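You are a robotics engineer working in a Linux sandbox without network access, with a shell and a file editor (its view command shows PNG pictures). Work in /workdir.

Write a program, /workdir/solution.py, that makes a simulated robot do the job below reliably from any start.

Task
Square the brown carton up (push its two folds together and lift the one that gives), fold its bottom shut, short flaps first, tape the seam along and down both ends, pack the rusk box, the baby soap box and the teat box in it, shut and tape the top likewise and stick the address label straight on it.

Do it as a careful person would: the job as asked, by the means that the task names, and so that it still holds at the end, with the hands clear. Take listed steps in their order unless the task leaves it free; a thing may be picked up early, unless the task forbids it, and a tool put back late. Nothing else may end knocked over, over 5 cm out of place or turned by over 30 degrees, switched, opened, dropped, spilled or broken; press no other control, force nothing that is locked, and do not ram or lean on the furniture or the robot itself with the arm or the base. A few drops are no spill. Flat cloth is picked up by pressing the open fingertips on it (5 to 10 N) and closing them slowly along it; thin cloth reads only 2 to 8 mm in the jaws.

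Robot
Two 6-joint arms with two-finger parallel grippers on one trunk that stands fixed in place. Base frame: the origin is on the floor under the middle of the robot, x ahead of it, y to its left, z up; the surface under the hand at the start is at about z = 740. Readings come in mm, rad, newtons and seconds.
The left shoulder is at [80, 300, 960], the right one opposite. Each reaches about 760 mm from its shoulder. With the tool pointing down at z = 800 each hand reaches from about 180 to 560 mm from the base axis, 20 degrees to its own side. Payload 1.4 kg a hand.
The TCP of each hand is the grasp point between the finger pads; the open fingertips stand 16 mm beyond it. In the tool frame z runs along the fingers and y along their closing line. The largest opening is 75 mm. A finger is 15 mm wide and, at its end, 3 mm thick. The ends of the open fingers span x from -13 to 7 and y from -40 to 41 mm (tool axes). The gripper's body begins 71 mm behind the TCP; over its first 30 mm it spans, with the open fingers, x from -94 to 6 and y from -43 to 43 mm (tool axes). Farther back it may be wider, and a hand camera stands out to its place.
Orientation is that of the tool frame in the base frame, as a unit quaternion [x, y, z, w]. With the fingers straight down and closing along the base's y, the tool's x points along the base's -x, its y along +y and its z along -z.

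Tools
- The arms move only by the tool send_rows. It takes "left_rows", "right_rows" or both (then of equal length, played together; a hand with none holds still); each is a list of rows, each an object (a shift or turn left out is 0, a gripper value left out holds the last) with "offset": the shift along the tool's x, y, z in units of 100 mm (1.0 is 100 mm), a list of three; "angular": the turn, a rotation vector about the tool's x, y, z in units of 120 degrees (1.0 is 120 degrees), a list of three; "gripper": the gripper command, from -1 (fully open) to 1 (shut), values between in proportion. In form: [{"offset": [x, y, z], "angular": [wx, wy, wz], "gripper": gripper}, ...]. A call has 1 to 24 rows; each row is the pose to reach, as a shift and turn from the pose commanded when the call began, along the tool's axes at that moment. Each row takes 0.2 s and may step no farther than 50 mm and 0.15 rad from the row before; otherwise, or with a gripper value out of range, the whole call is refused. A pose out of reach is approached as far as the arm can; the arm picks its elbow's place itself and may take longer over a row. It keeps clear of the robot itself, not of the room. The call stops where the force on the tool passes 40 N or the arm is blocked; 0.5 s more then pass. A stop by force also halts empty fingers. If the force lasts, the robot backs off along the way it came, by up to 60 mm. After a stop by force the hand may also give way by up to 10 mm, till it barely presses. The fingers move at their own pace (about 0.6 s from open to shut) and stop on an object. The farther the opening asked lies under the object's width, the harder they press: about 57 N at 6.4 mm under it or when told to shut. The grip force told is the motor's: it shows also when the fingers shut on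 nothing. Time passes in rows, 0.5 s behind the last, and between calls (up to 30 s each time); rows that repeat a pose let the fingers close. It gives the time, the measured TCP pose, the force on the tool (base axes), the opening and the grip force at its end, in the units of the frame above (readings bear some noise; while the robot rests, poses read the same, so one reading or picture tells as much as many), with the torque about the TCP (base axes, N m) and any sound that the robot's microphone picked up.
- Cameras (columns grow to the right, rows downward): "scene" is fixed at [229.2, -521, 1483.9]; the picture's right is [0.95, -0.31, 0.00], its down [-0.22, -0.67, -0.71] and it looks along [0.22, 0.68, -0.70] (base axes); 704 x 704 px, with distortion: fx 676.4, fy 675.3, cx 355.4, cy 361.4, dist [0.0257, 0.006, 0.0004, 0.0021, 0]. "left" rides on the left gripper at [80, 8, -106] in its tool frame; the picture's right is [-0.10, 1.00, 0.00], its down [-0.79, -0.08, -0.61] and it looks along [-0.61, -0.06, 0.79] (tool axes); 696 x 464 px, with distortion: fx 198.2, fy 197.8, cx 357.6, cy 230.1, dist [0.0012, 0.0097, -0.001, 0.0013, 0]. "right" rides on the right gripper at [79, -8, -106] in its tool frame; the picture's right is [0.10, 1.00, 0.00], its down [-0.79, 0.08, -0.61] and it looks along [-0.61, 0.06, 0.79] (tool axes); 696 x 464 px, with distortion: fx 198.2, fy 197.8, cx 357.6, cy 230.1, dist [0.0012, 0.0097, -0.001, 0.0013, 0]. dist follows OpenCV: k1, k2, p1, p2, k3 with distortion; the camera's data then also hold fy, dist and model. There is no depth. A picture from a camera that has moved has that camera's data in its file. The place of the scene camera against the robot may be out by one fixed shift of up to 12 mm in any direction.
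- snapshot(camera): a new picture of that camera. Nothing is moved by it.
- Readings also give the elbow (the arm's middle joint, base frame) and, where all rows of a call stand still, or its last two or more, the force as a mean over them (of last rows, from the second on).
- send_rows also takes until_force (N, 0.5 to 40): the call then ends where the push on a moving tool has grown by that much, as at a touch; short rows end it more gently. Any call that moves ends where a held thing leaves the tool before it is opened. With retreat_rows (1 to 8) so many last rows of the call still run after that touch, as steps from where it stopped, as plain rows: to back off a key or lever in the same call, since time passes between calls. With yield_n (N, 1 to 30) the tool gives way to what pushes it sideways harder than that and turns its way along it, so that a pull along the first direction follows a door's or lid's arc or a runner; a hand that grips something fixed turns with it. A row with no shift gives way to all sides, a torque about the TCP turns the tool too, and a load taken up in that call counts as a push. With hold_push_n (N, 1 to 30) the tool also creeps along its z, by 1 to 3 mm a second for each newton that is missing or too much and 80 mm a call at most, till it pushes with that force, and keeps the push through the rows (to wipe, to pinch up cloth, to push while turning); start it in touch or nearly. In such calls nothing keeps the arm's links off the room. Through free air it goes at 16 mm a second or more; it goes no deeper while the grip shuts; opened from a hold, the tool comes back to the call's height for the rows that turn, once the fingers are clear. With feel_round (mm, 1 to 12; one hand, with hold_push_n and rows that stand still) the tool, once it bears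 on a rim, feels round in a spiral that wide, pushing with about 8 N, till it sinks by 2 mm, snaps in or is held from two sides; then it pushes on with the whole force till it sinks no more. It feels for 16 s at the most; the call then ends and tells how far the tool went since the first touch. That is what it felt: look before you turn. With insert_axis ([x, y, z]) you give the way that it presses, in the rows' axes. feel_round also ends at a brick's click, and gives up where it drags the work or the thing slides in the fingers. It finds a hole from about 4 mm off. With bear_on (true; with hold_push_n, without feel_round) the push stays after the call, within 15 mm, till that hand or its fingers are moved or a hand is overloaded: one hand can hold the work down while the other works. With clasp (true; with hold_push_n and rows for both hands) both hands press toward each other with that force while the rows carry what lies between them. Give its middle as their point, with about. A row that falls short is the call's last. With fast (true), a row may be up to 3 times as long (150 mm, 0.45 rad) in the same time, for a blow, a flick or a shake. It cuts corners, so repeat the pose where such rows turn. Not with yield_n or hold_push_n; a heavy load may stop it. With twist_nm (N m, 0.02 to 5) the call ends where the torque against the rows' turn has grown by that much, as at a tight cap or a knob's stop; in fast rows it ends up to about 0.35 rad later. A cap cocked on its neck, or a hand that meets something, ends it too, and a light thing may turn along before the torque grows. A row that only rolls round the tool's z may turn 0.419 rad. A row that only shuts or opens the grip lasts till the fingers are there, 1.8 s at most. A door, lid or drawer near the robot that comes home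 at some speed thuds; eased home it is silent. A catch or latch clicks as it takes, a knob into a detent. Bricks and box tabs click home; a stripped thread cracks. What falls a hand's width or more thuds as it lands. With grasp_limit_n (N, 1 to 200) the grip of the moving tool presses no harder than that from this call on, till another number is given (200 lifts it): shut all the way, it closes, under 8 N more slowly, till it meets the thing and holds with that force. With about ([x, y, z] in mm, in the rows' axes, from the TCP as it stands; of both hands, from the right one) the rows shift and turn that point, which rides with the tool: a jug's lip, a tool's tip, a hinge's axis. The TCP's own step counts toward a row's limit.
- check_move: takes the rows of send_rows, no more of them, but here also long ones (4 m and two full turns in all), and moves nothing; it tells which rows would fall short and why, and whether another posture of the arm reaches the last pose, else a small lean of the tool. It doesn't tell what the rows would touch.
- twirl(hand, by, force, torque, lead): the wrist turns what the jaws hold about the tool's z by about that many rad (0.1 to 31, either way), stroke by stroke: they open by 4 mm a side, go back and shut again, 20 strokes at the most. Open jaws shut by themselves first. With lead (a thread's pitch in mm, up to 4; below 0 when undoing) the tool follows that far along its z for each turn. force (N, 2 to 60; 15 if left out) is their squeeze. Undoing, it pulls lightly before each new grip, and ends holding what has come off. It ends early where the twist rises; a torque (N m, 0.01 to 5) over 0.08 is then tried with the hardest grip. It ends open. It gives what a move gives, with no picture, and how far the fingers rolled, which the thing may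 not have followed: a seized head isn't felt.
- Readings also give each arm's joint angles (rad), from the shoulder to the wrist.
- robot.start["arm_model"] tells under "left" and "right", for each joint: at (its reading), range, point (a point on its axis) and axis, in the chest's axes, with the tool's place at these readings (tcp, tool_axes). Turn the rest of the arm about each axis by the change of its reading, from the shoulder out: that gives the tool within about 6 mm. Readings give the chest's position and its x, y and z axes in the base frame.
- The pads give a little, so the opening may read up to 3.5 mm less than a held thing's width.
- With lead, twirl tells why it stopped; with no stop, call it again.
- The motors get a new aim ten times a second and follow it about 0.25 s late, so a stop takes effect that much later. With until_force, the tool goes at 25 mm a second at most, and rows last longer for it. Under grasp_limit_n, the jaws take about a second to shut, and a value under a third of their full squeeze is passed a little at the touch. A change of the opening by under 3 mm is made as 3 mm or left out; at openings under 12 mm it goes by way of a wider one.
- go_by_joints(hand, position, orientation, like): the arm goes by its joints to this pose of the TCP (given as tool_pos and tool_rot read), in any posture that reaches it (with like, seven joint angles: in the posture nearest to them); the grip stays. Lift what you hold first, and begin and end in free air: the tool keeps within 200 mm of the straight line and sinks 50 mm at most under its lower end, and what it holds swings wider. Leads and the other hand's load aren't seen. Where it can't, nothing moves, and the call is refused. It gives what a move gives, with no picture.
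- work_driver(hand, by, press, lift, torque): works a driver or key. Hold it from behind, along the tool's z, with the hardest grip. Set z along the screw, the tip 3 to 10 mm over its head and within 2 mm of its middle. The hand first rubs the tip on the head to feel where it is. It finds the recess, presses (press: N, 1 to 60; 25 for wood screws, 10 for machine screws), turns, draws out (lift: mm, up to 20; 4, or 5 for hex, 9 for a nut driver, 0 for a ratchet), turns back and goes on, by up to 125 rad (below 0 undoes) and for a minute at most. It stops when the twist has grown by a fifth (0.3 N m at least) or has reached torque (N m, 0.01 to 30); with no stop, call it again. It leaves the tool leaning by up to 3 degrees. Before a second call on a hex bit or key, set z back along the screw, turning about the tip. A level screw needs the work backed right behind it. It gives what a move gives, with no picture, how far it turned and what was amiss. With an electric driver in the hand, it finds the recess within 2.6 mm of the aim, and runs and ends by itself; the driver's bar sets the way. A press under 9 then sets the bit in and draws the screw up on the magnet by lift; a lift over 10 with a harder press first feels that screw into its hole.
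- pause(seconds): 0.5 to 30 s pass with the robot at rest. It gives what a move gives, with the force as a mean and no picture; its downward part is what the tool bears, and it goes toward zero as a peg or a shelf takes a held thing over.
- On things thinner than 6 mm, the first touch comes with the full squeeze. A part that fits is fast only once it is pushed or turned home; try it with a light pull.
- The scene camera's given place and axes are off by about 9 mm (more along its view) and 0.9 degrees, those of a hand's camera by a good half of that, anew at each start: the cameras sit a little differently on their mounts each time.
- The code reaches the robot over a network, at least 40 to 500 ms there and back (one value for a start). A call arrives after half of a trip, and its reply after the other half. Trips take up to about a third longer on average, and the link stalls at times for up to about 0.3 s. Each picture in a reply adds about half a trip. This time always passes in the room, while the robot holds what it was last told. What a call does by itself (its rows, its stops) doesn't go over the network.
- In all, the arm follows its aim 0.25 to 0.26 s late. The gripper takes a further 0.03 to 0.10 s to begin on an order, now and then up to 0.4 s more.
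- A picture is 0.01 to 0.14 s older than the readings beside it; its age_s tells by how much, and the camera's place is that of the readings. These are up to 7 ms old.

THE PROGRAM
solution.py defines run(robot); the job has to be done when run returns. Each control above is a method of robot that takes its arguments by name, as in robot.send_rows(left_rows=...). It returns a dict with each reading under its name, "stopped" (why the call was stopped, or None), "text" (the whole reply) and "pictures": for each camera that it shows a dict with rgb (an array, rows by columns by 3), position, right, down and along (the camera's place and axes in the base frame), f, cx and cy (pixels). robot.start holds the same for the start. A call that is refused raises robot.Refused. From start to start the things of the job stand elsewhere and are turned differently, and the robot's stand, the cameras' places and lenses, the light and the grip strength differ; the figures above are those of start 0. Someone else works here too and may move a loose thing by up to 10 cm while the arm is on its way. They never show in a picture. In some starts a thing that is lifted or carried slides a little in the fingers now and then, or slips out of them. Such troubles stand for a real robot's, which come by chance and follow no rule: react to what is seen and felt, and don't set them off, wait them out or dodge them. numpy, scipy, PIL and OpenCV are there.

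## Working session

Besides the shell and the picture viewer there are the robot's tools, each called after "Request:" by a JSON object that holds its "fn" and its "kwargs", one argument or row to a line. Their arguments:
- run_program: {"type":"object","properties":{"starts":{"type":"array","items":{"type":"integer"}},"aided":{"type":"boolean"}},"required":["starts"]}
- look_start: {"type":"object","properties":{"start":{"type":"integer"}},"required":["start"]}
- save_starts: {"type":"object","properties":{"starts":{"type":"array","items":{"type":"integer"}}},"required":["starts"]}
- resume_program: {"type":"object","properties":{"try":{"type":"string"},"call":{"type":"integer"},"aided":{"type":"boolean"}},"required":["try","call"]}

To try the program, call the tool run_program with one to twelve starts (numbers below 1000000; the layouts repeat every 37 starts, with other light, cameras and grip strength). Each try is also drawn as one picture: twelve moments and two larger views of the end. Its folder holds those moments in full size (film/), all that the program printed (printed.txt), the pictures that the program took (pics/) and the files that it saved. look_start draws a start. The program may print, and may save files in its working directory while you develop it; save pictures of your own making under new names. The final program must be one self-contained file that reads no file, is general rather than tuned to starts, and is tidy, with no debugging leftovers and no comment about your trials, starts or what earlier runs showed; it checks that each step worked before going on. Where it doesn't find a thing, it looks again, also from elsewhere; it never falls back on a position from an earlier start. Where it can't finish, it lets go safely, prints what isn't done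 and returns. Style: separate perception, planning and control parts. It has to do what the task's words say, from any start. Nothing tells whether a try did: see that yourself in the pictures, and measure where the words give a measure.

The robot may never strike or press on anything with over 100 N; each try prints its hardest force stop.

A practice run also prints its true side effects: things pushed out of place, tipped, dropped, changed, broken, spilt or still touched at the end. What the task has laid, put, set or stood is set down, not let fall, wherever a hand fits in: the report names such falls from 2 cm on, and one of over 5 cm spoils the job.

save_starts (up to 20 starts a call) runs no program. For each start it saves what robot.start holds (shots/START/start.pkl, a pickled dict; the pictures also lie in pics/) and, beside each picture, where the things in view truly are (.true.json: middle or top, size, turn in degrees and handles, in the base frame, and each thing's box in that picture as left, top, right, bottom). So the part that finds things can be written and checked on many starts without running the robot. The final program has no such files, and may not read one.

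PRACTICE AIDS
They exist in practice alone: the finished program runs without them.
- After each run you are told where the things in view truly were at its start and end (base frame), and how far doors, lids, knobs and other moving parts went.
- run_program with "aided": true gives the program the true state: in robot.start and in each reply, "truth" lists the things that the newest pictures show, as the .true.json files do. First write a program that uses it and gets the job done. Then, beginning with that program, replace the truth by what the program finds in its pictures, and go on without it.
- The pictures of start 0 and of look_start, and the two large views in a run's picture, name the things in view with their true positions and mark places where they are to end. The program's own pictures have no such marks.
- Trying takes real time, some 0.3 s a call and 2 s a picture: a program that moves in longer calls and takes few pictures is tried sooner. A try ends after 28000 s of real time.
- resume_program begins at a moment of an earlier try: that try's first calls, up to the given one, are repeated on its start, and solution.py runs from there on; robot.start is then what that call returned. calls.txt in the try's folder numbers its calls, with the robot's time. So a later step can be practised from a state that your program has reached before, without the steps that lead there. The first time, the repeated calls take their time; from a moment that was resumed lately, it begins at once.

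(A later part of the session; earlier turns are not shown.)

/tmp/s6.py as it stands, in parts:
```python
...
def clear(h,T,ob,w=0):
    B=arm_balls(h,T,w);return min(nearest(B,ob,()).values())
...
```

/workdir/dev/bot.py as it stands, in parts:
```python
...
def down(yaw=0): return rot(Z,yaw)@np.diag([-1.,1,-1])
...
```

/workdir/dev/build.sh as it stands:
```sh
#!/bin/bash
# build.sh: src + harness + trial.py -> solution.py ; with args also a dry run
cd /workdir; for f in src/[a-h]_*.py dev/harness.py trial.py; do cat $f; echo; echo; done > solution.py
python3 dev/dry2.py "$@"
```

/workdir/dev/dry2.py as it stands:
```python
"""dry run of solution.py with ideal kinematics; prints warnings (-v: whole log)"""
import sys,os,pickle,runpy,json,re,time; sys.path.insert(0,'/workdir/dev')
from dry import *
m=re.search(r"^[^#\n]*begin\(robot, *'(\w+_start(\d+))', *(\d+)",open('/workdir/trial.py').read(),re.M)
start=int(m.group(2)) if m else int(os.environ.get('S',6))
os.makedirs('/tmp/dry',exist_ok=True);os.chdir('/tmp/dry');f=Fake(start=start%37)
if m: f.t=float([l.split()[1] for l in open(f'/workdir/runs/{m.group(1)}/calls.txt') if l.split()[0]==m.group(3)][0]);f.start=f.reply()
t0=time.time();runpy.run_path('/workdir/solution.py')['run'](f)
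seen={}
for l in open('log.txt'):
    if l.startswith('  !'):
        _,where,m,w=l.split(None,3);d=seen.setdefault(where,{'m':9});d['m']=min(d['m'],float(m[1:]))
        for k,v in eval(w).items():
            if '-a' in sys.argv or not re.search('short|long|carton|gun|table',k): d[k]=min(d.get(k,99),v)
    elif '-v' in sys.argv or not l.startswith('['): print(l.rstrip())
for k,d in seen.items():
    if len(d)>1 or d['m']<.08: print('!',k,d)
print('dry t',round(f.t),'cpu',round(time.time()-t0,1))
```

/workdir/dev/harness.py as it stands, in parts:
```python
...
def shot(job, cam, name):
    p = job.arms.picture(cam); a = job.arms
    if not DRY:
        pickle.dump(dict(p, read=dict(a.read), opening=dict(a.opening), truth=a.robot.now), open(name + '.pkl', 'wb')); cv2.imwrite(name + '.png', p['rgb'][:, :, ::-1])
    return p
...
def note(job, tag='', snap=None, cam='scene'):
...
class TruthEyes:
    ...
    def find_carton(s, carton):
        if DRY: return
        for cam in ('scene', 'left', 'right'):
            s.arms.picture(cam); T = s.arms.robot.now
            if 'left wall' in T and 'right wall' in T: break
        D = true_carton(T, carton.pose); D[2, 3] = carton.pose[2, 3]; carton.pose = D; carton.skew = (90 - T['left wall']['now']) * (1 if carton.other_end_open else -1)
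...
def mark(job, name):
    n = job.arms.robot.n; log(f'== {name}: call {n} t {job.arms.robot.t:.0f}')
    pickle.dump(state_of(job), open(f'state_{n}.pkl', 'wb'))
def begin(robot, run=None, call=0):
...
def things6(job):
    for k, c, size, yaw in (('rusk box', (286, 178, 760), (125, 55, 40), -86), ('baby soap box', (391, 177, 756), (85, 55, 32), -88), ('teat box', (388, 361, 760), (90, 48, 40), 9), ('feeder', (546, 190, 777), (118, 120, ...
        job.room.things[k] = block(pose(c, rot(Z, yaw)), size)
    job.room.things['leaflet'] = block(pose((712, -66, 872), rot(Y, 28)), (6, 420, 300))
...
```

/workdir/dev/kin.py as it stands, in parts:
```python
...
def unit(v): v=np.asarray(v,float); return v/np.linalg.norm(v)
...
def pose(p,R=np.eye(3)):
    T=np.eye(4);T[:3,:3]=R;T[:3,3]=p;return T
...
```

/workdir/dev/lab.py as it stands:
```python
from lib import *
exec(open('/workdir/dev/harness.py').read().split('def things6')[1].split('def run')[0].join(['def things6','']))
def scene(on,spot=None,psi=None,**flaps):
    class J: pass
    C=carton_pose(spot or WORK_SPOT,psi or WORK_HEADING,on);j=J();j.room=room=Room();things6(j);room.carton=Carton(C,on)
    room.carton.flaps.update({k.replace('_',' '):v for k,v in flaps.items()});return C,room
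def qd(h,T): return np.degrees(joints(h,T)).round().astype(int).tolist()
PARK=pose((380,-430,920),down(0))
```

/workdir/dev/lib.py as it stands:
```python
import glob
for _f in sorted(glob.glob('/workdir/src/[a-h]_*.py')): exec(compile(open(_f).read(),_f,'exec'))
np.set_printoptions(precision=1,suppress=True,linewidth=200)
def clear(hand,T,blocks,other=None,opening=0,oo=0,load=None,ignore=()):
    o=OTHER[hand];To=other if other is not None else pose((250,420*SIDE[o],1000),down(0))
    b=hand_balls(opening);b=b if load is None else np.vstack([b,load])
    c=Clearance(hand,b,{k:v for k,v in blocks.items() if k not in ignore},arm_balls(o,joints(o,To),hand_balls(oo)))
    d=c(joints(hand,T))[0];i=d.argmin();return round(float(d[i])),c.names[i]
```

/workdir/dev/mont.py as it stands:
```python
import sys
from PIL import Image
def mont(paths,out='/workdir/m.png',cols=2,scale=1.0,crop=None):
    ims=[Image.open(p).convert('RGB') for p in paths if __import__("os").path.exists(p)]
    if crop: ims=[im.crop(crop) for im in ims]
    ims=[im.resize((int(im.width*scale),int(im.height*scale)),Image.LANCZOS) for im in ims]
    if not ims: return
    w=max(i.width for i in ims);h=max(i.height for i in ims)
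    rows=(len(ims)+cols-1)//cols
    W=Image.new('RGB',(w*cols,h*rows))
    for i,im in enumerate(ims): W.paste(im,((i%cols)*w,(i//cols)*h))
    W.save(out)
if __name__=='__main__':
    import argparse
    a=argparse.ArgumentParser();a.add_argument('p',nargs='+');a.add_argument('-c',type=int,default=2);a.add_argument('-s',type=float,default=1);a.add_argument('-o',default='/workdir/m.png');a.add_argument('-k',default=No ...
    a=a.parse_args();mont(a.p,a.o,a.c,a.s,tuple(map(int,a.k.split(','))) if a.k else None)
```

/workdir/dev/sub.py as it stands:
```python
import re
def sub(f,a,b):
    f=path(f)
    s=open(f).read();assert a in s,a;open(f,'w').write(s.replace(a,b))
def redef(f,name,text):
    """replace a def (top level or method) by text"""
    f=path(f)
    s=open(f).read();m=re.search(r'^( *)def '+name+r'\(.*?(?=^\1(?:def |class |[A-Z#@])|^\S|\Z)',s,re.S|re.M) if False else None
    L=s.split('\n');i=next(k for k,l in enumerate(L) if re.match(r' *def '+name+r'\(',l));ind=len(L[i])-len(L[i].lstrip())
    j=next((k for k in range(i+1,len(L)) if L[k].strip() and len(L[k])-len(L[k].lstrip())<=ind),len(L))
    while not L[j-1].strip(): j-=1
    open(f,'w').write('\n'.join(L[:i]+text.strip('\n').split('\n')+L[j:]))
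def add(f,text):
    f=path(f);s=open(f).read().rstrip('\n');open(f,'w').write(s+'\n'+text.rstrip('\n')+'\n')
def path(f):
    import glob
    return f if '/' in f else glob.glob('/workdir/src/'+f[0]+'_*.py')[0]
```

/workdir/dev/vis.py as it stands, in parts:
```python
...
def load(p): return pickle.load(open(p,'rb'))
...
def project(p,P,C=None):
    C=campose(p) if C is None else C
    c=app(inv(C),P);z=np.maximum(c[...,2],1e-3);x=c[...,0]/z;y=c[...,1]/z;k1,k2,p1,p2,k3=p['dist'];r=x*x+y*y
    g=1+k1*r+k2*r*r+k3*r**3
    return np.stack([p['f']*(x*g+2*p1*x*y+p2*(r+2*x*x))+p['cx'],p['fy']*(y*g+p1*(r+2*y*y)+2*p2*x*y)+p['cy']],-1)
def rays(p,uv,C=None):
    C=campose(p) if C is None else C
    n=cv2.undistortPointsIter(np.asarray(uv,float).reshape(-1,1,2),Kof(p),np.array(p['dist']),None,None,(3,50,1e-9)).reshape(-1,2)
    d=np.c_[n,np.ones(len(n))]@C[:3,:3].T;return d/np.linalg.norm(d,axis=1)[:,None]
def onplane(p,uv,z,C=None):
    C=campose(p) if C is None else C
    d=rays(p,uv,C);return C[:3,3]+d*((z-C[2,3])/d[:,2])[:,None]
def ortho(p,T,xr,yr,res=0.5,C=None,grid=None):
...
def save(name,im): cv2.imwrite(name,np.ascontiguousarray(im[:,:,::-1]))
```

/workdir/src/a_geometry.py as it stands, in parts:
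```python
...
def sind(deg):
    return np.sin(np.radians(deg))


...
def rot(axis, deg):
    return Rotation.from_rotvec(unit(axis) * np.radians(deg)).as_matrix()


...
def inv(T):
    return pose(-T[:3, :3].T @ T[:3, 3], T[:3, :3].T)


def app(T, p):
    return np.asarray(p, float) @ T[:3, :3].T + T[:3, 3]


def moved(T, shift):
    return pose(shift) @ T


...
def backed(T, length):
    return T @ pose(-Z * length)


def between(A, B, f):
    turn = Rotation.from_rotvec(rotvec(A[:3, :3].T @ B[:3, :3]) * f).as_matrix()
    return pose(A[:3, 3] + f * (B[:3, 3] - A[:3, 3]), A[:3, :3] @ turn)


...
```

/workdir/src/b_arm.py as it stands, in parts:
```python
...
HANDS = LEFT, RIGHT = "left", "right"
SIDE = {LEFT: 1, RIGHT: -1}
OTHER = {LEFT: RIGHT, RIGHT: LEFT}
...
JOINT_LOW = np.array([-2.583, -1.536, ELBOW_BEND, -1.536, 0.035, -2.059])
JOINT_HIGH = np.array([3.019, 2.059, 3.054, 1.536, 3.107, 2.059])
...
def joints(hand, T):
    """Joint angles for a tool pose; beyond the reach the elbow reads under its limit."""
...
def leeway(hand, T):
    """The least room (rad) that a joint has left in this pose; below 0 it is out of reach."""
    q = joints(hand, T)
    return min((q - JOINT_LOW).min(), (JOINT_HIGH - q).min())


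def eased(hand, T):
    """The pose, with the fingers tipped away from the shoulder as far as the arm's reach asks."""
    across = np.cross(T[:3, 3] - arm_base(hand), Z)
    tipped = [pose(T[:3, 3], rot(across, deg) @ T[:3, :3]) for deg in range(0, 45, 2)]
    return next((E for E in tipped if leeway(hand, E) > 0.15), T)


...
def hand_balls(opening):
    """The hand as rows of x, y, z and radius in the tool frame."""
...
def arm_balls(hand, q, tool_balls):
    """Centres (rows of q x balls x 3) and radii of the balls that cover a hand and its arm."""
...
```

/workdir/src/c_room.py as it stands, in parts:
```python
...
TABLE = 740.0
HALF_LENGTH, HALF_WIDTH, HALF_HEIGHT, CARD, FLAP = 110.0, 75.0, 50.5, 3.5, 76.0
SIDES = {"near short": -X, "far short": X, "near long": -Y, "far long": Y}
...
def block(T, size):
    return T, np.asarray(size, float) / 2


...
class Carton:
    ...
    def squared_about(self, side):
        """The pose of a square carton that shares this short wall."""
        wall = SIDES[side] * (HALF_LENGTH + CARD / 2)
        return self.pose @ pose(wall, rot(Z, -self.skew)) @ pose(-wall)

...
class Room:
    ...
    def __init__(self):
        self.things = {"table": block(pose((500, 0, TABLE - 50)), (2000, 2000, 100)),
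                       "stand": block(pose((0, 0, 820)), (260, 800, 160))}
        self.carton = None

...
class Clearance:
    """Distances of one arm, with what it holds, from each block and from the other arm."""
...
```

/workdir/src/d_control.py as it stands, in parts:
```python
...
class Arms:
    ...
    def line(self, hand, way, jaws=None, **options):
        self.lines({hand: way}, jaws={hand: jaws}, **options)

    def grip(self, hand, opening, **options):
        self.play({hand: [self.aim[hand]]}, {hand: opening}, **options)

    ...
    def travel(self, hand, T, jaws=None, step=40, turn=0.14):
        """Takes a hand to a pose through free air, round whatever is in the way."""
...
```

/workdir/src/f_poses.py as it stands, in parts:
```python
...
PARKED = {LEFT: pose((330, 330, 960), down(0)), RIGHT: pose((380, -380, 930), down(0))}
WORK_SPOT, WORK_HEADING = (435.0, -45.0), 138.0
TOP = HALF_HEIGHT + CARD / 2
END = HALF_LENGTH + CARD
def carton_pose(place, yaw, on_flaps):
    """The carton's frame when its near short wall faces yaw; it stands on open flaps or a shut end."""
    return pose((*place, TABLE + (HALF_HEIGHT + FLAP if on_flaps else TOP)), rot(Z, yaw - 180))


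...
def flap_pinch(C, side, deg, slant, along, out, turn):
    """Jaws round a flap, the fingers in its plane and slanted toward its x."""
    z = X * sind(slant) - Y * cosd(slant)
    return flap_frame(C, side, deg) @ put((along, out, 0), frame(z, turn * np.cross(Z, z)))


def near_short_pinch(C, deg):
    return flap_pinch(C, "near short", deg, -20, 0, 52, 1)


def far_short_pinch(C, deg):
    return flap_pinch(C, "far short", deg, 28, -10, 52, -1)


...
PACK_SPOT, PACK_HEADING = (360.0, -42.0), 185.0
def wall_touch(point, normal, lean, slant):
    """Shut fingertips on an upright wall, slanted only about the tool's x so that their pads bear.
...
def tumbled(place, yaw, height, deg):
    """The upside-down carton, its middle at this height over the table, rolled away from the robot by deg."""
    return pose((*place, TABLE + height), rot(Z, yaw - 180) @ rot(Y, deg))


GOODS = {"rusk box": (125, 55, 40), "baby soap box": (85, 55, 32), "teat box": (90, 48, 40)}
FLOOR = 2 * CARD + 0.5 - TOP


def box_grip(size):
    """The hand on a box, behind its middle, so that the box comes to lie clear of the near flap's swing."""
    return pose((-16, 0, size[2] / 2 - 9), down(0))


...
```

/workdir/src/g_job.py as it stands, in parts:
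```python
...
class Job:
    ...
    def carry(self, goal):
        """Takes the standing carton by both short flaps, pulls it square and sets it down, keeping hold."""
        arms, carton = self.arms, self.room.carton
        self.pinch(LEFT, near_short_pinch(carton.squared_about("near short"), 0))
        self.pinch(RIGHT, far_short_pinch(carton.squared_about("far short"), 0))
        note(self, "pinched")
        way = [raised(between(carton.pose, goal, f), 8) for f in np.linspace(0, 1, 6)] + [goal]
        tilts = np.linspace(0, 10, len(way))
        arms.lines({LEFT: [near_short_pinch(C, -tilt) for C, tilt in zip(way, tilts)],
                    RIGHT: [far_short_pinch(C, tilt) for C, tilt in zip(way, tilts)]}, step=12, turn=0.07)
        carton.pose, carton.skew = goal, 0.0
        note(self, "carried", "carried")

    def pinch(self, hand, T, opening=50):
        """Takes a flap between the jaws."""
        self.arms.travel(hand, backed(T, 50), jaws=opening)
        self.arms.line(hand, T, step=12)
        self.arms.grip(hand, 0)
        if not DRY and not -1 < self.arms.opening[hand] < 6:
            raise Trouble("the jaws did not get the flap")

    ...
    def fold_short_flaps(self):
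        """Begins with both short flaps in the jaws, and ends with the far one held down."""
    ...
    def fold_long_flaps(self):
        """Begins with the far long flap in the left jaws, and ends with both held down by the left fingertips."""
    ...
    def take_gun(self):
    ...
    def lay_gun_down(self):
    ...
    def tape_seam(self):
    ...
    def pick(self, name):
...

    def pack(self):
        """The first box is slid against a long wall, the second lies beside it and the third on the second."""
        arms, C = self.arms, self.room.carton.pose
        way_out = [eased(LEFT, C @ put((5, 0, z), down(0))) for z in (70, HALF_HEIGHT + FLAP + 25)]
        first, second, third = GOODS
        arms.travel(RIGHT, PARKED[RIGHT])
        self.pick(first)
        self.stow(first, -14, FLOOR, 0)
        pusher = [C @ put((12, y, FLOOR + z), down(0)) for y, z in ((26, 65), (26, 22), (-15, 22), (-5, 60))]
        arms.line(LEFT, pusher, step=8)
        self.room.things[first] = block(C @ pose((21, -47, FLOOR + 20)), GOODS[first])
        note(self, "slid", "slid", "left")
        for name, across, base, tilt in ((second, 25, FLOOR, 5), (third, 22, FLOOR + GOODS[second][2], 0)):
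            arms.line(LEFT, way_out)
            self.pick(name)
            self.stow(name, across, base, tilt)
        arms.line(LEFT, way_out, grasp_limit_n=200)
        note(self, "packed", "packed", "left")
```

View /workdir/m.png

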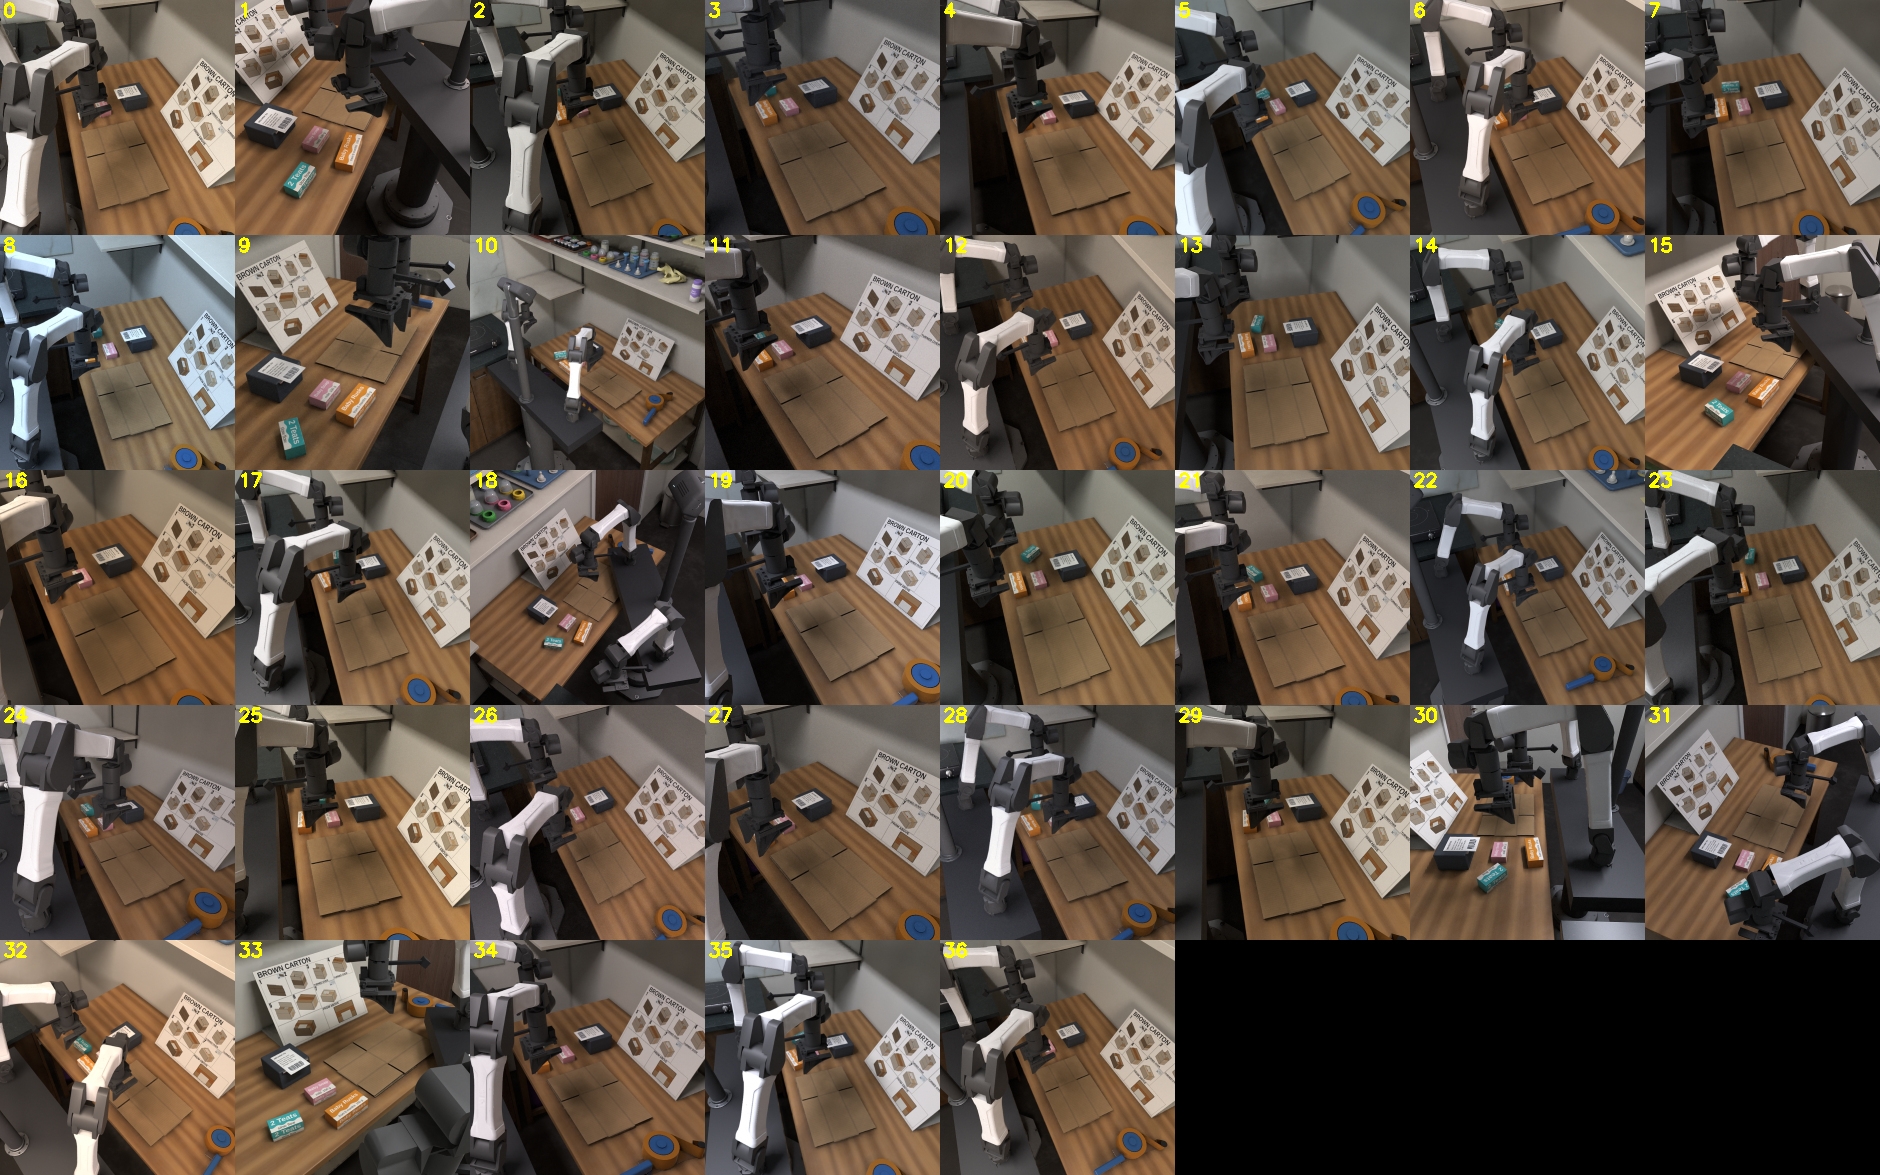

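```bash
cd /workdir/dev; python3 - <<'E'
from vis import *
import json
ims=[]
for s in (11,10,15,33):
    p=load(f'../shots/{s}/start.pkl')['pictures']['scene']
    ims.append(ortho(p,pose((0,0,740),np.eye(3)),(0,1000),(-800,700),res=2.2,grid=100))
save('../m.png',np.hstack(ims))
E
```

```text
(no output)
```

View /workdir/m.png

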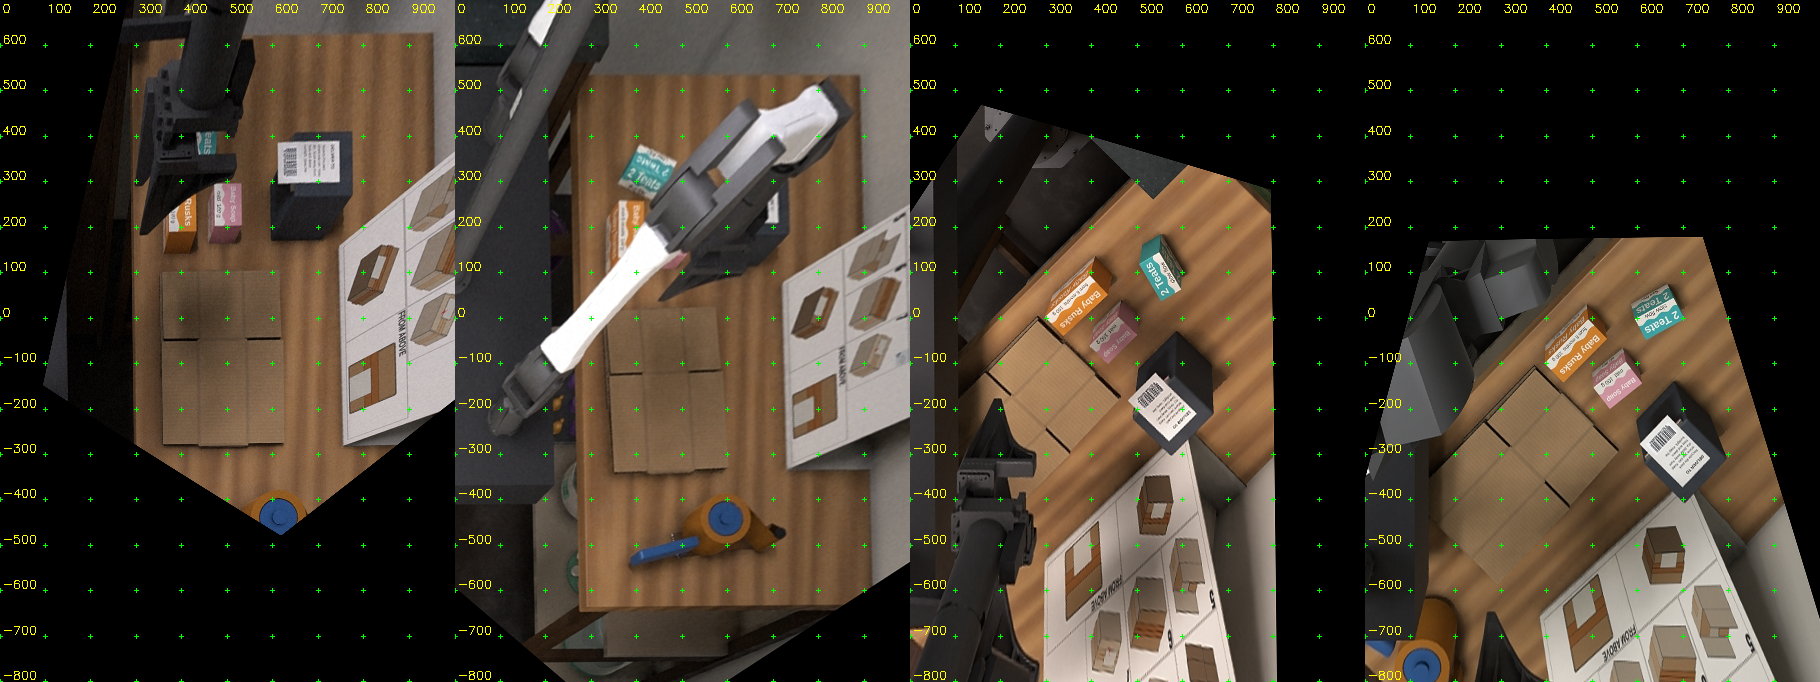

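```bash
cd /workdir; python3 - <<'E'
import sys; sys.path.insert(0,'/workdir/dev')
from sub import *
sub('f','''GOODS = {"rusk box": (125, 55, 40), "baby soap box": (85, 55, 32), "teat box": (90, 48, 40)}
FLOOR = 2 * CARD + 0.5 - TOP
''','''GOODS = {"rusk box": (125, 55, 40), "teat box": (90, 48, 40), "baby soap box": (85, 55, 32)}
FLOOR = 2 * CARD + 0.5 - TOP
BERTHS = {"rusk box": (-35, 0, -14), "teat box": (37, 0, 14), "baby soap box": (-8, 40, 0)}     # y, height, tilt
''')
sub('f','size[2] / 2 - 9), down(0))','size[2] / 2 - 3), down(0))')
redef('g','stow','''
    def stow(self, name):
        """Sets the held box down in the carton; a tilt keeps the hand off the long flaps."""
        arms, size, C = self.arms, GOODS[name], self.room.carton.pose
        across, base, tilt = BERTHS[name]
        box = C @ pose((23, across, FLOOR + base + size[2] / 2 + size[1] / 2 * abs(sind(tilt)) + 1))
        T = box @ pose((0, 0, 0), rot(X, tilt)) @ box_grip(size)
        way = [eased(LEFT, C @ pose((x, across * part, z), rot(X, tilt * part) @ down(0)))
               for x, z, part in ((-8, 190, 0), (-8, 100, 0.1), (-8, 62, 0.35), (8, 34, 0.7))]
        arms.travel(LEFT, way[0])
        arms.line(LEFT, way[1:], step=15)
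        arms.line(LEFT, T, step=8)
        note(self, "down", name.split()[0], "left")
        arms.grip(LEFT, size[1] + 10)
        arms.load[LEFT] = np.zeros((0, 4))
        arms.line(LEFT, way[::-1], step=15)
''')
redef('g','pack','''
    def pack(self):
        self.arms.travel(RIGHT, PARKED[RIGHT])
        for name in GOODS:
            self.eyes.find_carton(self.room.carton)
            self.pick(name)
            self.stow(name)
        self.arms.grip(LEFT, 50, grasp_limit_n=200)
        note(self, "packed", "packed", "left")

    def shut_end(self):
        carton = self.room.carton
        self.eyes.find_carton(carton)
        self.carry(carton_pose(*WORK_SPOTS[carton.other_end_open], carton.other_end_open))
        self.fold_short_flaps()
        mark(self, "short")
        self.fold_long_flaps()
        mark(self, "long")
        self.take_gun()
        self.tape_seam()
        self.lay_gun_down()
''')
sub('f','WORK_SPOT, WORK_HEADING = (435.0, -45.0), 138.0','WORK_SPOTS = {True: ((435.0, -45.0), 138.0), False: ((465.0, -72.0), 138.0)}')
sub('/workdir/dev/lab.py','spot or WORK_SPOT,psi or WORK_HEADING','spot or WORK_SPOTS[bool(on)][0],psi or WORK_SPOTS[bool(on)][1]')
E
cat > trial.py <<'E'
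def trial(robot):
    job = begin(robot, '067_start6', 219); arms = job.arms
    for k in ('rusk', 'soap', 'teat'): del job.room.things[k]
    g = job.room.things['gun']; things6(job); job.room.things['gun'] = g
    job.room.carton.pose[2, 3] = TABLE + TOP
    job.pack(); mark(job, 'packed')
    job.shut_end(); mark(job, 'shut'); shot(job, 'scene', 'end')
E
dev/build.sh -a
```

```text
== packed: call 252 t 515
Traceback (most recent call last):
  File "/workdir/solution.py", line 1031, in run
  File "/workdir/solution.py", line 1044, in trial
  File "/workdir/solution.py", line 909, in shut_end
  File "/workdir/solution.py", line 642, in carry
  File "/workdir/solution.py", line 654, in pinch
  File "/workdir/solution.py", line 431, in travel
<run_path>.Trouble: out of the left arm's reach

! stow:890 {'m': 0.15, 'l:carton': -48, 'l:far short': 8}
! stow:891 {'m': 0.2, 'l:carton': -50, 'l:far short': 4}
! stow:893 {'m': 0.21, 'l:carton': -50, 'l:far short': 4}
! stow:895 {'m': 0.15, 'l:carton': -52, 'l:far short': 8, 'l:near long': 3, 'l:far long': 5}
dry t 515 cpu 1.3
```

```bash
cd /workdir/dev; python3 - <<'E'
from lab import *
for on,spots in ((False,[((360,-42),185),((390,-50),180),((400,-50),170),((420,-55),160),((465,-72),138)]),(True,[((368,-35),88),((410,-45),90),((410,-100),90),((410,10),90),((435,-45),110)])):
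  for sp,psi in spots:
    C,room=scene(on,sp,psi)
    a,b=near_short_pinch(C,0),far_short_pinch(C,0)
    print(on,sp,psi,'L',qd(LEFT,a),round(leeway(LEFT,a),2),round(leeway(LEFT,backed(a,50)),2),'R',qd(RIGHT,b),round(leeway(RIGHT,b),2),round(leeway(RIGHT,backed(b,50)),2),clear(LEFT,a,room.things,b),clear(RIGHT,b,room.things,a))
print(np.degrees(JOINT_LOW),np.degrees(JOINT_HIGH))
E
```

```text
False (360, -42) 185 L [63, 40, 67, 92, 97, 159] -0.72 -0.73 R [27, 43, 62, 63, 64, -66] 0.43 0.25 (3, 'other arm') (3, 'other arm')
False (390, -50) 180 L [60, 43, 62, 93, 100, 151] -0.58 -0.6 R [24, 48, 55, 66, 65, -64] 0.39 0.2 (11, 'other arm') (11, 'other arm')
False (400, -50) 170 L [57, 39, 69, 87, 103, 139] -0.37 -0.39 R [22, 43, 62, 59, 66, -55] 0.51 0.34 (39, 'other arm') (39, 'other arm')
False (420, -55) 160 L [54, 38, 71, 83, 107, 125] -0.13 -0.16 R [19, 42, 65, 55, 69, -47] 0.58 0.43 (65, 'other arm') (65, 'other arm')
False (465, -72) 138 L [45, 40, 67, 75, 110, 94] 0.23 0.01 R [14, 38, 72, 46, 75, -31] 0.73 0.6 (96, 'stand') (99, 'stand')
True (368, -35) 88 L [37, 16, 86, 62, 101, 34] 0.46 0.27 R [32, -2, 108, 50, 105, 31] 0.66 0.46 (114, 'other arm') (114, 'other arm')
True (410, -45) 90 L [35, 25, 74, 65, 101, 34] 0.4 0.22 R [26, 5, 101, 49, 102, 23] 0.69 0.51 (111, 'stand') (114, 'other arm')
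True (410, -100) 90 L [41, 35, 59, 71, 103, 39] 0.29 0.08 R [17, 0, 106, 47, 98, 15] 0.72 0.54 (102, 'stand') (114, 'other arm')
True (410, 10) 90 L [28, 18, 84, 61, 99, 27] 0.47 0.29 R [34, 11, 93, 52, 105, 31] 0.64 0.46 (114, 'other arm') (114, 'other arm')
True (435, -45) 110 L [38, 26, 71, 72, 107, 56] 0.29 0.08 R [20, 17, 87, 48, 90, 0] 0.7 0.54 (110, 'stand') (114, 'other arm')
[-148.   -88.    13.8  -88.     2.  -118. ] [173. 118. 175.  88. 178. 118.]
```

```bash
cd /workdir/dev; cat > /tmp/t1.py <<'E'
import sys; sys.path.insert(0,'/workdir/dev')
from lab import *
C,room=scene(False)
def margin(hand,poses):
    b=hand_balls(0);o=OTHER[hand]
    c=Clearance(hand,b,room.things,arm_balls(o,joints(o,pose((150,700*SIDE[o],1000),down(0))),b))
    d=c([joints(hand,T) for T in poses]).min(0)
    l=120*min(leeway(hand,T) for T in poses)
    return (d.min(),c.names[d.argmin()]) if d.min()<l else (l,'joint')
def best(way,axle,hs):
    out=[]
    M=[C@inv(way[0]) for C in way]
    for hand in HANDS:
        n=way[0][:3,:3]@unit(hs)*SIDE[hand];p=app(way[0],axle+SIDE[hand]*hs)
        r=max(((margin(hand,[moved(T,20*n)]+[m@T for m in M]),lean,slant) for lean in range(-70,71,7) for slant in (36,45,54) for T in [wall_touch(p,n,lean,slant)]))
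        out.append((round(r[0][0]),r[0][1],r[1:]))
    return out
spot=(PACK_SPOT,PACK_HEADING);across=Y*(HALF_WIDTH+CARD)
for end in (((360,-42),185),((400,-45),160),((400,-45),150),((410,-50),145),((420,-50),140),((435,-45),138),((390,-60),140)):
    f=lambda k:(np.array(spot[0])*(1-k)+k*np.array(end[0]),spot[1]*(1-k)+k*end[1])
    way=[tumbled(*f(k),h,d) for h,d,k in ((END,90,0),(END+20,90,0),(145,120,.1),(125,150,.4),(78,180,1),(TOP-1,180,1))]
    Cn=carton_pose(*end,False)
    print(end,best(way,-28*Z,across),round(leeway(LEFT,near_short_pinch(Cn,0)),2),[round(leeway(LEFT,Cn@pose((-8,y,z),rot(X,t)@down(0))),2) for y,z,t in ((0,190,0),(0,100,0),(0,62,0),(-35,0,-14),(37,0,14))])
E
python3 /tmp/t1.py
```

```text
((360, -42), 185) [(17, 'joint', (-63, 54)), (23, 'joint', (-63, 36))] -0.72 [np.float64(-0.43), np.float64(0.18), np.float64(0.32), np.float64(0.79), np.float64(0.27)]
((400, -45), 160) [(-44, 'joint', (-70, 36)), (35, 'joint', (-49, 45))] -0.15 [np.float64(-0.74), np.float64(-0.23), np.float64(0.01), np.float64(0.48), np.float64(0.13)]
((400, -45), 150) [(-114, 'joint', (-70, 54)), (37, 'table', (-42, 54))] 0.07 [np.float64(-0.76), np.float64(-0.25), np.float64(-0.07), np.float64(0.4), np.float64(0.18)]
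((410, -50), 145) [(-153, 'joint', (-70, 54)), (37, 'table', (-42, 54))] 0.19 [np.float64(-0.85), np.float64(-0.35), np.float64(-0.17), np.float64(0.25), np.float64(-0.02)]
((420, -50), 140) [(-160, 'joint', (70, 45)), (37, 'table', (-42, 54))] 0.31 [np.float64(-0.91), np.float64(-0.41), np.float64(-0.24), np.float64(-0.05), np.float64(-0.08)]
((435, -45), 138) [(-172, 'joint', (70, 36)), (37, 'table', (-42, 54))] 0.33 [np.float64(-0.97), np.float64(-0.48), np.float64(-0.31), np.float64(-0.14), np.float64(-0.14)]
((390, -60), 140) [(-158, 'joint', (-70, 54)), (37, 'table', (-42, 54))] 0.25 [np.float64(-0.8), np.float64(-0.29), np.float64(-0.11), np.float64(0.3), np.float64(0.18)]
```

```bash
cd /workdir; python3 - <<'E'
import sys; sys.path.insert(0,'/workdir/dev')
from sub import *
sub('g','''        self.pinch(LEFT, near_short_pinch(carton.squared_about("near short"), 0))
        self.pinch(RIGHT, far_short_pinch(carton.squared_about("far short"), 0))
''','''        self.pinch(RIGHT, far_short_pinch(carton.squared_about("far short"), 0))
        if not carton.other_end_open:
            arms.line(RIGHT, [far_short_pinch(between(carton.pose, goal, f), 0) for f in np.linspace(0, 1, 6)], step=12, turn=0.07)
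            carton.pose = goal
            note(self, "dragged")
            self.eyes.find_carton(carton)
        self.pinch(LEFT, near_short_pinch(carton.squared_about("near short"), 0))
''')
sub('g','self.arms.travel(hand, backed(T, 50), jaws=opening)','self.arms.travel(hand, eased(hand, backed(T, 45)), jaws=opening)')
E
dev/build.sh
```

```text
== packed: call 252 t 515
== short: call 293 t 582
Traceback (most recent call last):
  File "/workdir/solution.py", line 1036, in run
  File "/workdir/solution.py", line 1049, in trial
  File "/workdir/solution.py", line 917, in shut_end
  File "/workdir/solution.py", line 725, in fold_long_flaps
  File "/workdir/solution.py", line 694, in roll_long_flap
  File "/workdir/solution.py", line 412, in line
  File "/workdir/solution.py", line 409, in lines
  File "/workdir/solution.py", line 1028, in checked
  File "/workdir/solution.py", line 391, in play
<run_path>.Trouble: out of the left arm's reach

! pinch:659 {'m': 0.1, 'r:other arm': -6, 'l:stand': -5}
! pinch:660 {'m': 0.31, 'r:other arm': -9}
! pinch:661 {'m': 0.43, 'r:other arm': -9}
! carry:644 {'m': 0.43, 'r:other arm': -9}
! roll_long_flap:694 {'m': -0.04}
! leave_long_flap:701 {'m': 0.1, 'l:stand': -7}
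dry t 612 cpu 2.6
```

```bash
cd /workdir/dev; cat > /tmp/t1.py <<'E'
import sys; sys.path.insert(0,'/workdir/dev')
from lab import *
for sp,psi in (((465,-72),138),((480,-70),132),((460,-80),130),((450,-90),130)):
  C,room=scene(False,sp,psi)
  for sl in (64,55,45):
    for side,angs in (('far long',(0,30,58,72)),('near long',(0,30,45,60,80))):
        way=SIDES[side][1]
        Ts=[flap_pinch(C,side,d,-sl*way,93*way,60,way) for d in angs]
        print(sp,psi,sl,side,[round(float(leeway(LEFT,T)),2) for T in Ts],qd(LEFT,min(Ts,key=lambda T:leeway(LEFT,T))),min(clear(LEFT,T,room.things) for T in Ts+[backed(Ts[-1 if way>0 else 2],40)]))
E
python3 /tmp/t1.py
```

```text
(465, -72) 138 64 far long [0.69, 0.62, 0.43, 0.14] [60, 42, 138, -80, 132, -67] (-7, 'stand')
(465, -72) 138 64 near long [0.71, 0.61, 0.59, 0.38, -0.04] [25, 49, 137, -91, 48, 77] (43, 'label')
(465, -72) 138 55 far long [0.86, 0.77, 0.73, 0.39] [62, 40, 132, -66, 142, -62] (8, 'stand')
(465, -72) 138 55 near long [0.87, 0.76, 0.73, 0.67, 0.14] [23, 49, 131, -80, 37, 74] (39, 'feeder')
(465, -72) 138 45 far long [1.07, 0.97, 0.63, 0.46] [63, 40, 123, -46, 152, -52] (27, 'stand')
(465, -72) 138 45 near long [1.08, 0.96, 0.85, 0.62, 0.4] [21, 48, 123, -65, 26, 68] (32, 'feeder')
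(480, -70) 132 64 far long [0.82, 0.65, 0.37, 0.08] [53, 42, 140, -83, 120, -69] (8, 'stand')
(480, -70) 132 64 near long [0.69, 0.68, 0.7, 0.51, 0.1] [21, 51, 129, -82, 37, 75] (23, 'feeder')
(480, -70) 132 55 far long [0.99, 0.79, 0.63, 0.28] [56, 40, 135, -72, 131, -66] (16, 'stand')
(480, -70) 132 55 near long [0.85, 0.85, 0.8, 0.61, 0.31] [19, 50, 122, -70, 27, 71] (18, 'feeder')
(480, -70) 132 45 far long [1.2, 0.98, 0.79, 0.55] [59, 40, 127, -56, 142, -60] (34, 'stand')
(480, -70) 132 45 near long [1.07, 0.98, 0.73, 0.5, 0.27] [19, 50, 113, -49, 18, 60] (26, 'label')
(460, -80) 130 64 far long [0.79, 0.62, 0.36, 0.06] [56, 41, 142, -85, 120, -69] (-3, 'stand')
(460, -80) 130 64 near long [0.65, 0.65, 0.66, 0.49, 0.07] [22, 50, 131, -84, 37, 75] (35, 'label')
(460, -80) 130 55 far long [0.95, 0.76, 0.62, 0.27] [59, 40, 137, -73, 132, -66] (6, 'stand')
(460, -80) 130 55 near long [0.82, 0.81, 0.8, 0.6, 0.29] [21, 50, 124, -71, 27, 70] (28, 'feeder')
(460, -80) 130 45 far long [1.16, 0.94, 0.78, 0.54] [61, 39, 129, -57, 143, -60] (24, 'stand')
(460, -80) 130 45 near long [1.03, 0.98, 0.73, 0.5, 0.27] [21, 49, 115, -50, 17, 60] (28, 'label')
(450, -90) 130 64 far long [0.76, 0.62, 0.37, 0.08] [58, 41, 141, -84, 123, -69] (-9, 'stand')
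(450, -90) 130 64 near long [0.66, 0.64, 0.64, 0.47, 0.04] [25, 50, 132, -85, 39, 76] (45, 'label')
(450, -90) 130 55 far long [0.93, 0.76, 0.64, 0.29] [61, 40, 136, -71, 134, -65] (2, 'stand')
(450, -90) 130 55 near long [0.83, 0.8, 0.8, 0.64, 0.25] [23, 49, 126, -73, 29, 71] (37, 'label')
(450, -90) 130 45 far long [1.14, 0.95, 0.75, 0.58] [63, 39, 128, -55, 145, -59] (17, 'stand')
(450, -90) 130 45 near long [1.04, 1.01, 0.75, 0.52, 0.3] [22, 49, 117, -54, 19, 62] (32, 'label')
```

```bash
cd /workdir; python3 dev/mont.py shots/18/pics/000_scene.png shots/10/pics/000_scene.png -c 2
```

```text
(no output)
```

View /workdir/m.png

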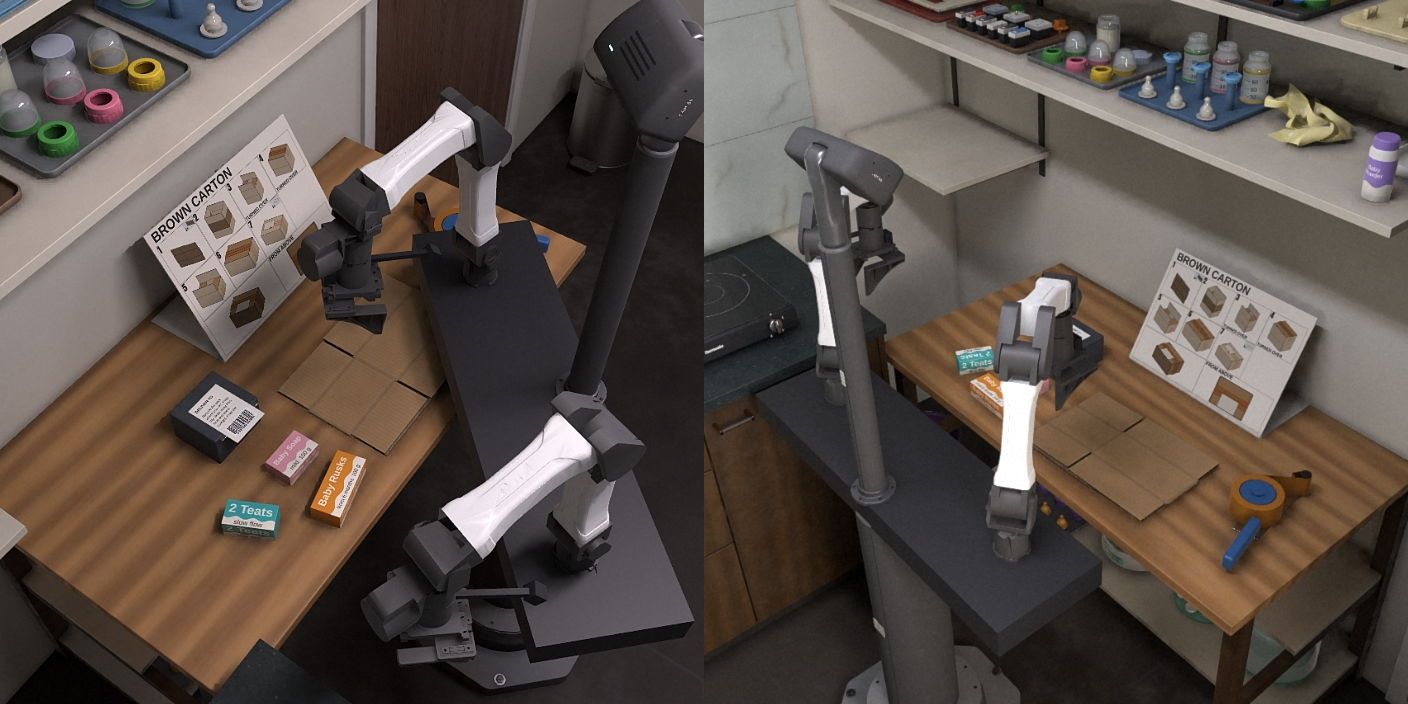

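```bash
cd /workdir/dev; python3 - <<'E'
from vis import *
np.set_printoptions(precision=0,suppress=True)
a=load('../shots/18/start.pkl')['pictures']['scene'];b=load('../shots/10/start.pkl')['pictures']['scene']
def tri(u,v):
    A=np.zeros((3,3));r=np.zeros(3)
    for p,w in ((a,u),(b,v)):
        d=rays(p,[w])[0];M=np.eye(3)-np.outer(d,d);A+=M;r+=M@p['position']
    return np.linalg.solve(A,r)
print(tri((413,236),(1103,560)),tri((531,221),(995,621)),tri((582,390),(873,490)),tri((656,148),(829,250)))
for z in (850,860,870):print(onplane(a,[(413,236),(531,221),(533,643),(694,620)],z).tolist().__repr__()[:0],onplane(a,[(413,236),(531,221),(533,643),(694,620)],z)[:,:2].ravel(),onplane(b,[(1103,560),(995,621),(757,388)],z)[:,:2].ravel())
E
```

```text
[ 346. -918.  984.] [ 125. -862. 1021.] [ 213. -523. 1022.] [  65. -573. 1426.]
 [ 170. -448.  -81. -451.  165.  427.  -85.  431.] [ 1102. -1241.   819. -1176.  1088.  -584.]
 [ 172. -438.  -76. -441.  168.  431.  -80.  434.] [ 1089. -1241.   807. -1177.  1075.  -589.]
 [ 175. -428.  -72. -431.  170.  435.  -76.  438.] [ 1075. -1241.   796. -1177.  1061.  -594.]
```

```bash
cd /workdir/dev; python3 - <<'E'
from vis import *
np.set_printoptions(precision=0,suppress=True)
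a=load('../shots/18/start.pkl')['pictures']['scene'];b=load('../shots/10/start.pkl')['pictures']['scene']
def tri(u,v):
    A=np.zeros((3,3));r=np.zeros(3)
    for p,w in ((a,u),(b,(v[0]-704,v[1]))):
        d=rays(p,[w])[0];M=np.eye(3)-np.outer(d,d);A+=M;r+=M@p['position']
    return np.linalg.solve(A,r)
print(tri((413,236),(1103,560)),tri((531,221),(995,621)),tri((582,390),(873,490)),tri((656,148),(829,250)))
print(project(b,np.array([[-76,-433,z] for z in (864,840,820,800)]))+[704,0])
print(onplane(a,[(279,394),(383,453)],748),onplane(b,[(1140-704,519),(1218-704,467)],748))
E
```

```text
[ 162. -439.  851.] [ -79. -429.  868.] [-59. -12. 847.] [ -64.  -17. 1392.]
[[1002.  622.]
 [1003.  631.]
 [1003.  639.]
 [1004.  646.]]
[[ 485. -168.  748.]
 [ 311.   -3.  748.]] [[ 346. -340.  748.]
 [ 581. -341.  748.]]
```

```bash
cd /workdir/dev; python3 - <<'E'
from sub import *
sub('c','''"stand": block(pose((0, 0, 820)), (260, 800, 160))}''','''"stand": block(pose((45, 0, 820)), (246, 866, 80)),
                       "mast": block(pose((-62, 0, 1200)), (80, 80, 700))}''')
E
python3 /tmp/t1.py | grep -v ' 64 '
```

```text
(465, -72) 138 55 far long [0.86, 0.77, 0.73, 0.39] [62, 40, 132, -66, 142, -62] (16, 'stand')
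(465, -72) 138 55 near long [0.87, 0.76, 0.73, 0.67, 0.14] [23, 49, 131, -80, 37, 74] (39, 'feeder')
(465, -72) 138 45 far long [1.07, 0.97, 0.63, 0.46] [63, 40, 123, -46, 152, -52] (26, 'stand')
(465, -72) 138 45 near long [1.08, 0.96, 0.85, 0.62, 0.4] [21, 48, 123, -65, 26, 68] (32, 'feeder')
(480, -70) 132 55 far long [0.99, 0.79, 0.63, 0.28] [56, 40, 135, -72, 131, -66] (27, 'stand')
(480, -70) 132 55 near long [0.85, 0.85, 0.8, 0.61, 0.31] [19, 50, 122, -70, 27, 71] (18, 'feeder')
(480, -70) 132 45 far long [1.2, 0.98, 0.79, 0.55] [59, 40, 127, -56, 142, -60] (36, 'stand')
(480, -70) 132 45 near long [1.07, 0.98, 0.73, 0.5, 0.27] [19, 50, 113, -49, 18, 60] (26, 'label')
(460, -80) 130 55 far long [0.95, 0.76, 0.62, 0.27] [59, 40, 137, -73, 132, -66] (19, 'stand')
(460, -80) 130 55 near long [0.82, 0.81, 0.8, 0.6, 0.29] [21, 50, 124, -71, 27, 70] (28, 'feeder')
(460, -80) 130 45 far long [1.16, 0.94, 0.78, 0.54] [61, 39, 129, -57, 143, -60] (26, 'stand')
(460, -80) 130 45 near long [1.03, 0.98, 0.73, 0.5, 0.27] [21, 49, 115, -50, 17, 60] (28, 'label')
(450, -90) 130 55 far long [0.93, 0.76, 0.64, 0.29] [61, 40, 136, -71, 134, -65] (15, 'stand')
(450, -90) 130 55 near long [0.83, 0.8, 0.8, 0.64, 0.25] [23, 49, 126, -73, 29, 71] (37, 'label')
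(450, -90) 130 45 far long [1.14, 0.95, 0.75, 0.58] [63, 39, 128, -55, 145, -59] (22, 'stand')
(450, -90) 130 45 near long [1.04, 1.01, 0.75, 0.52, 0.3] [22, 49, 117, -54, 19, 62] (32, 'label')
```

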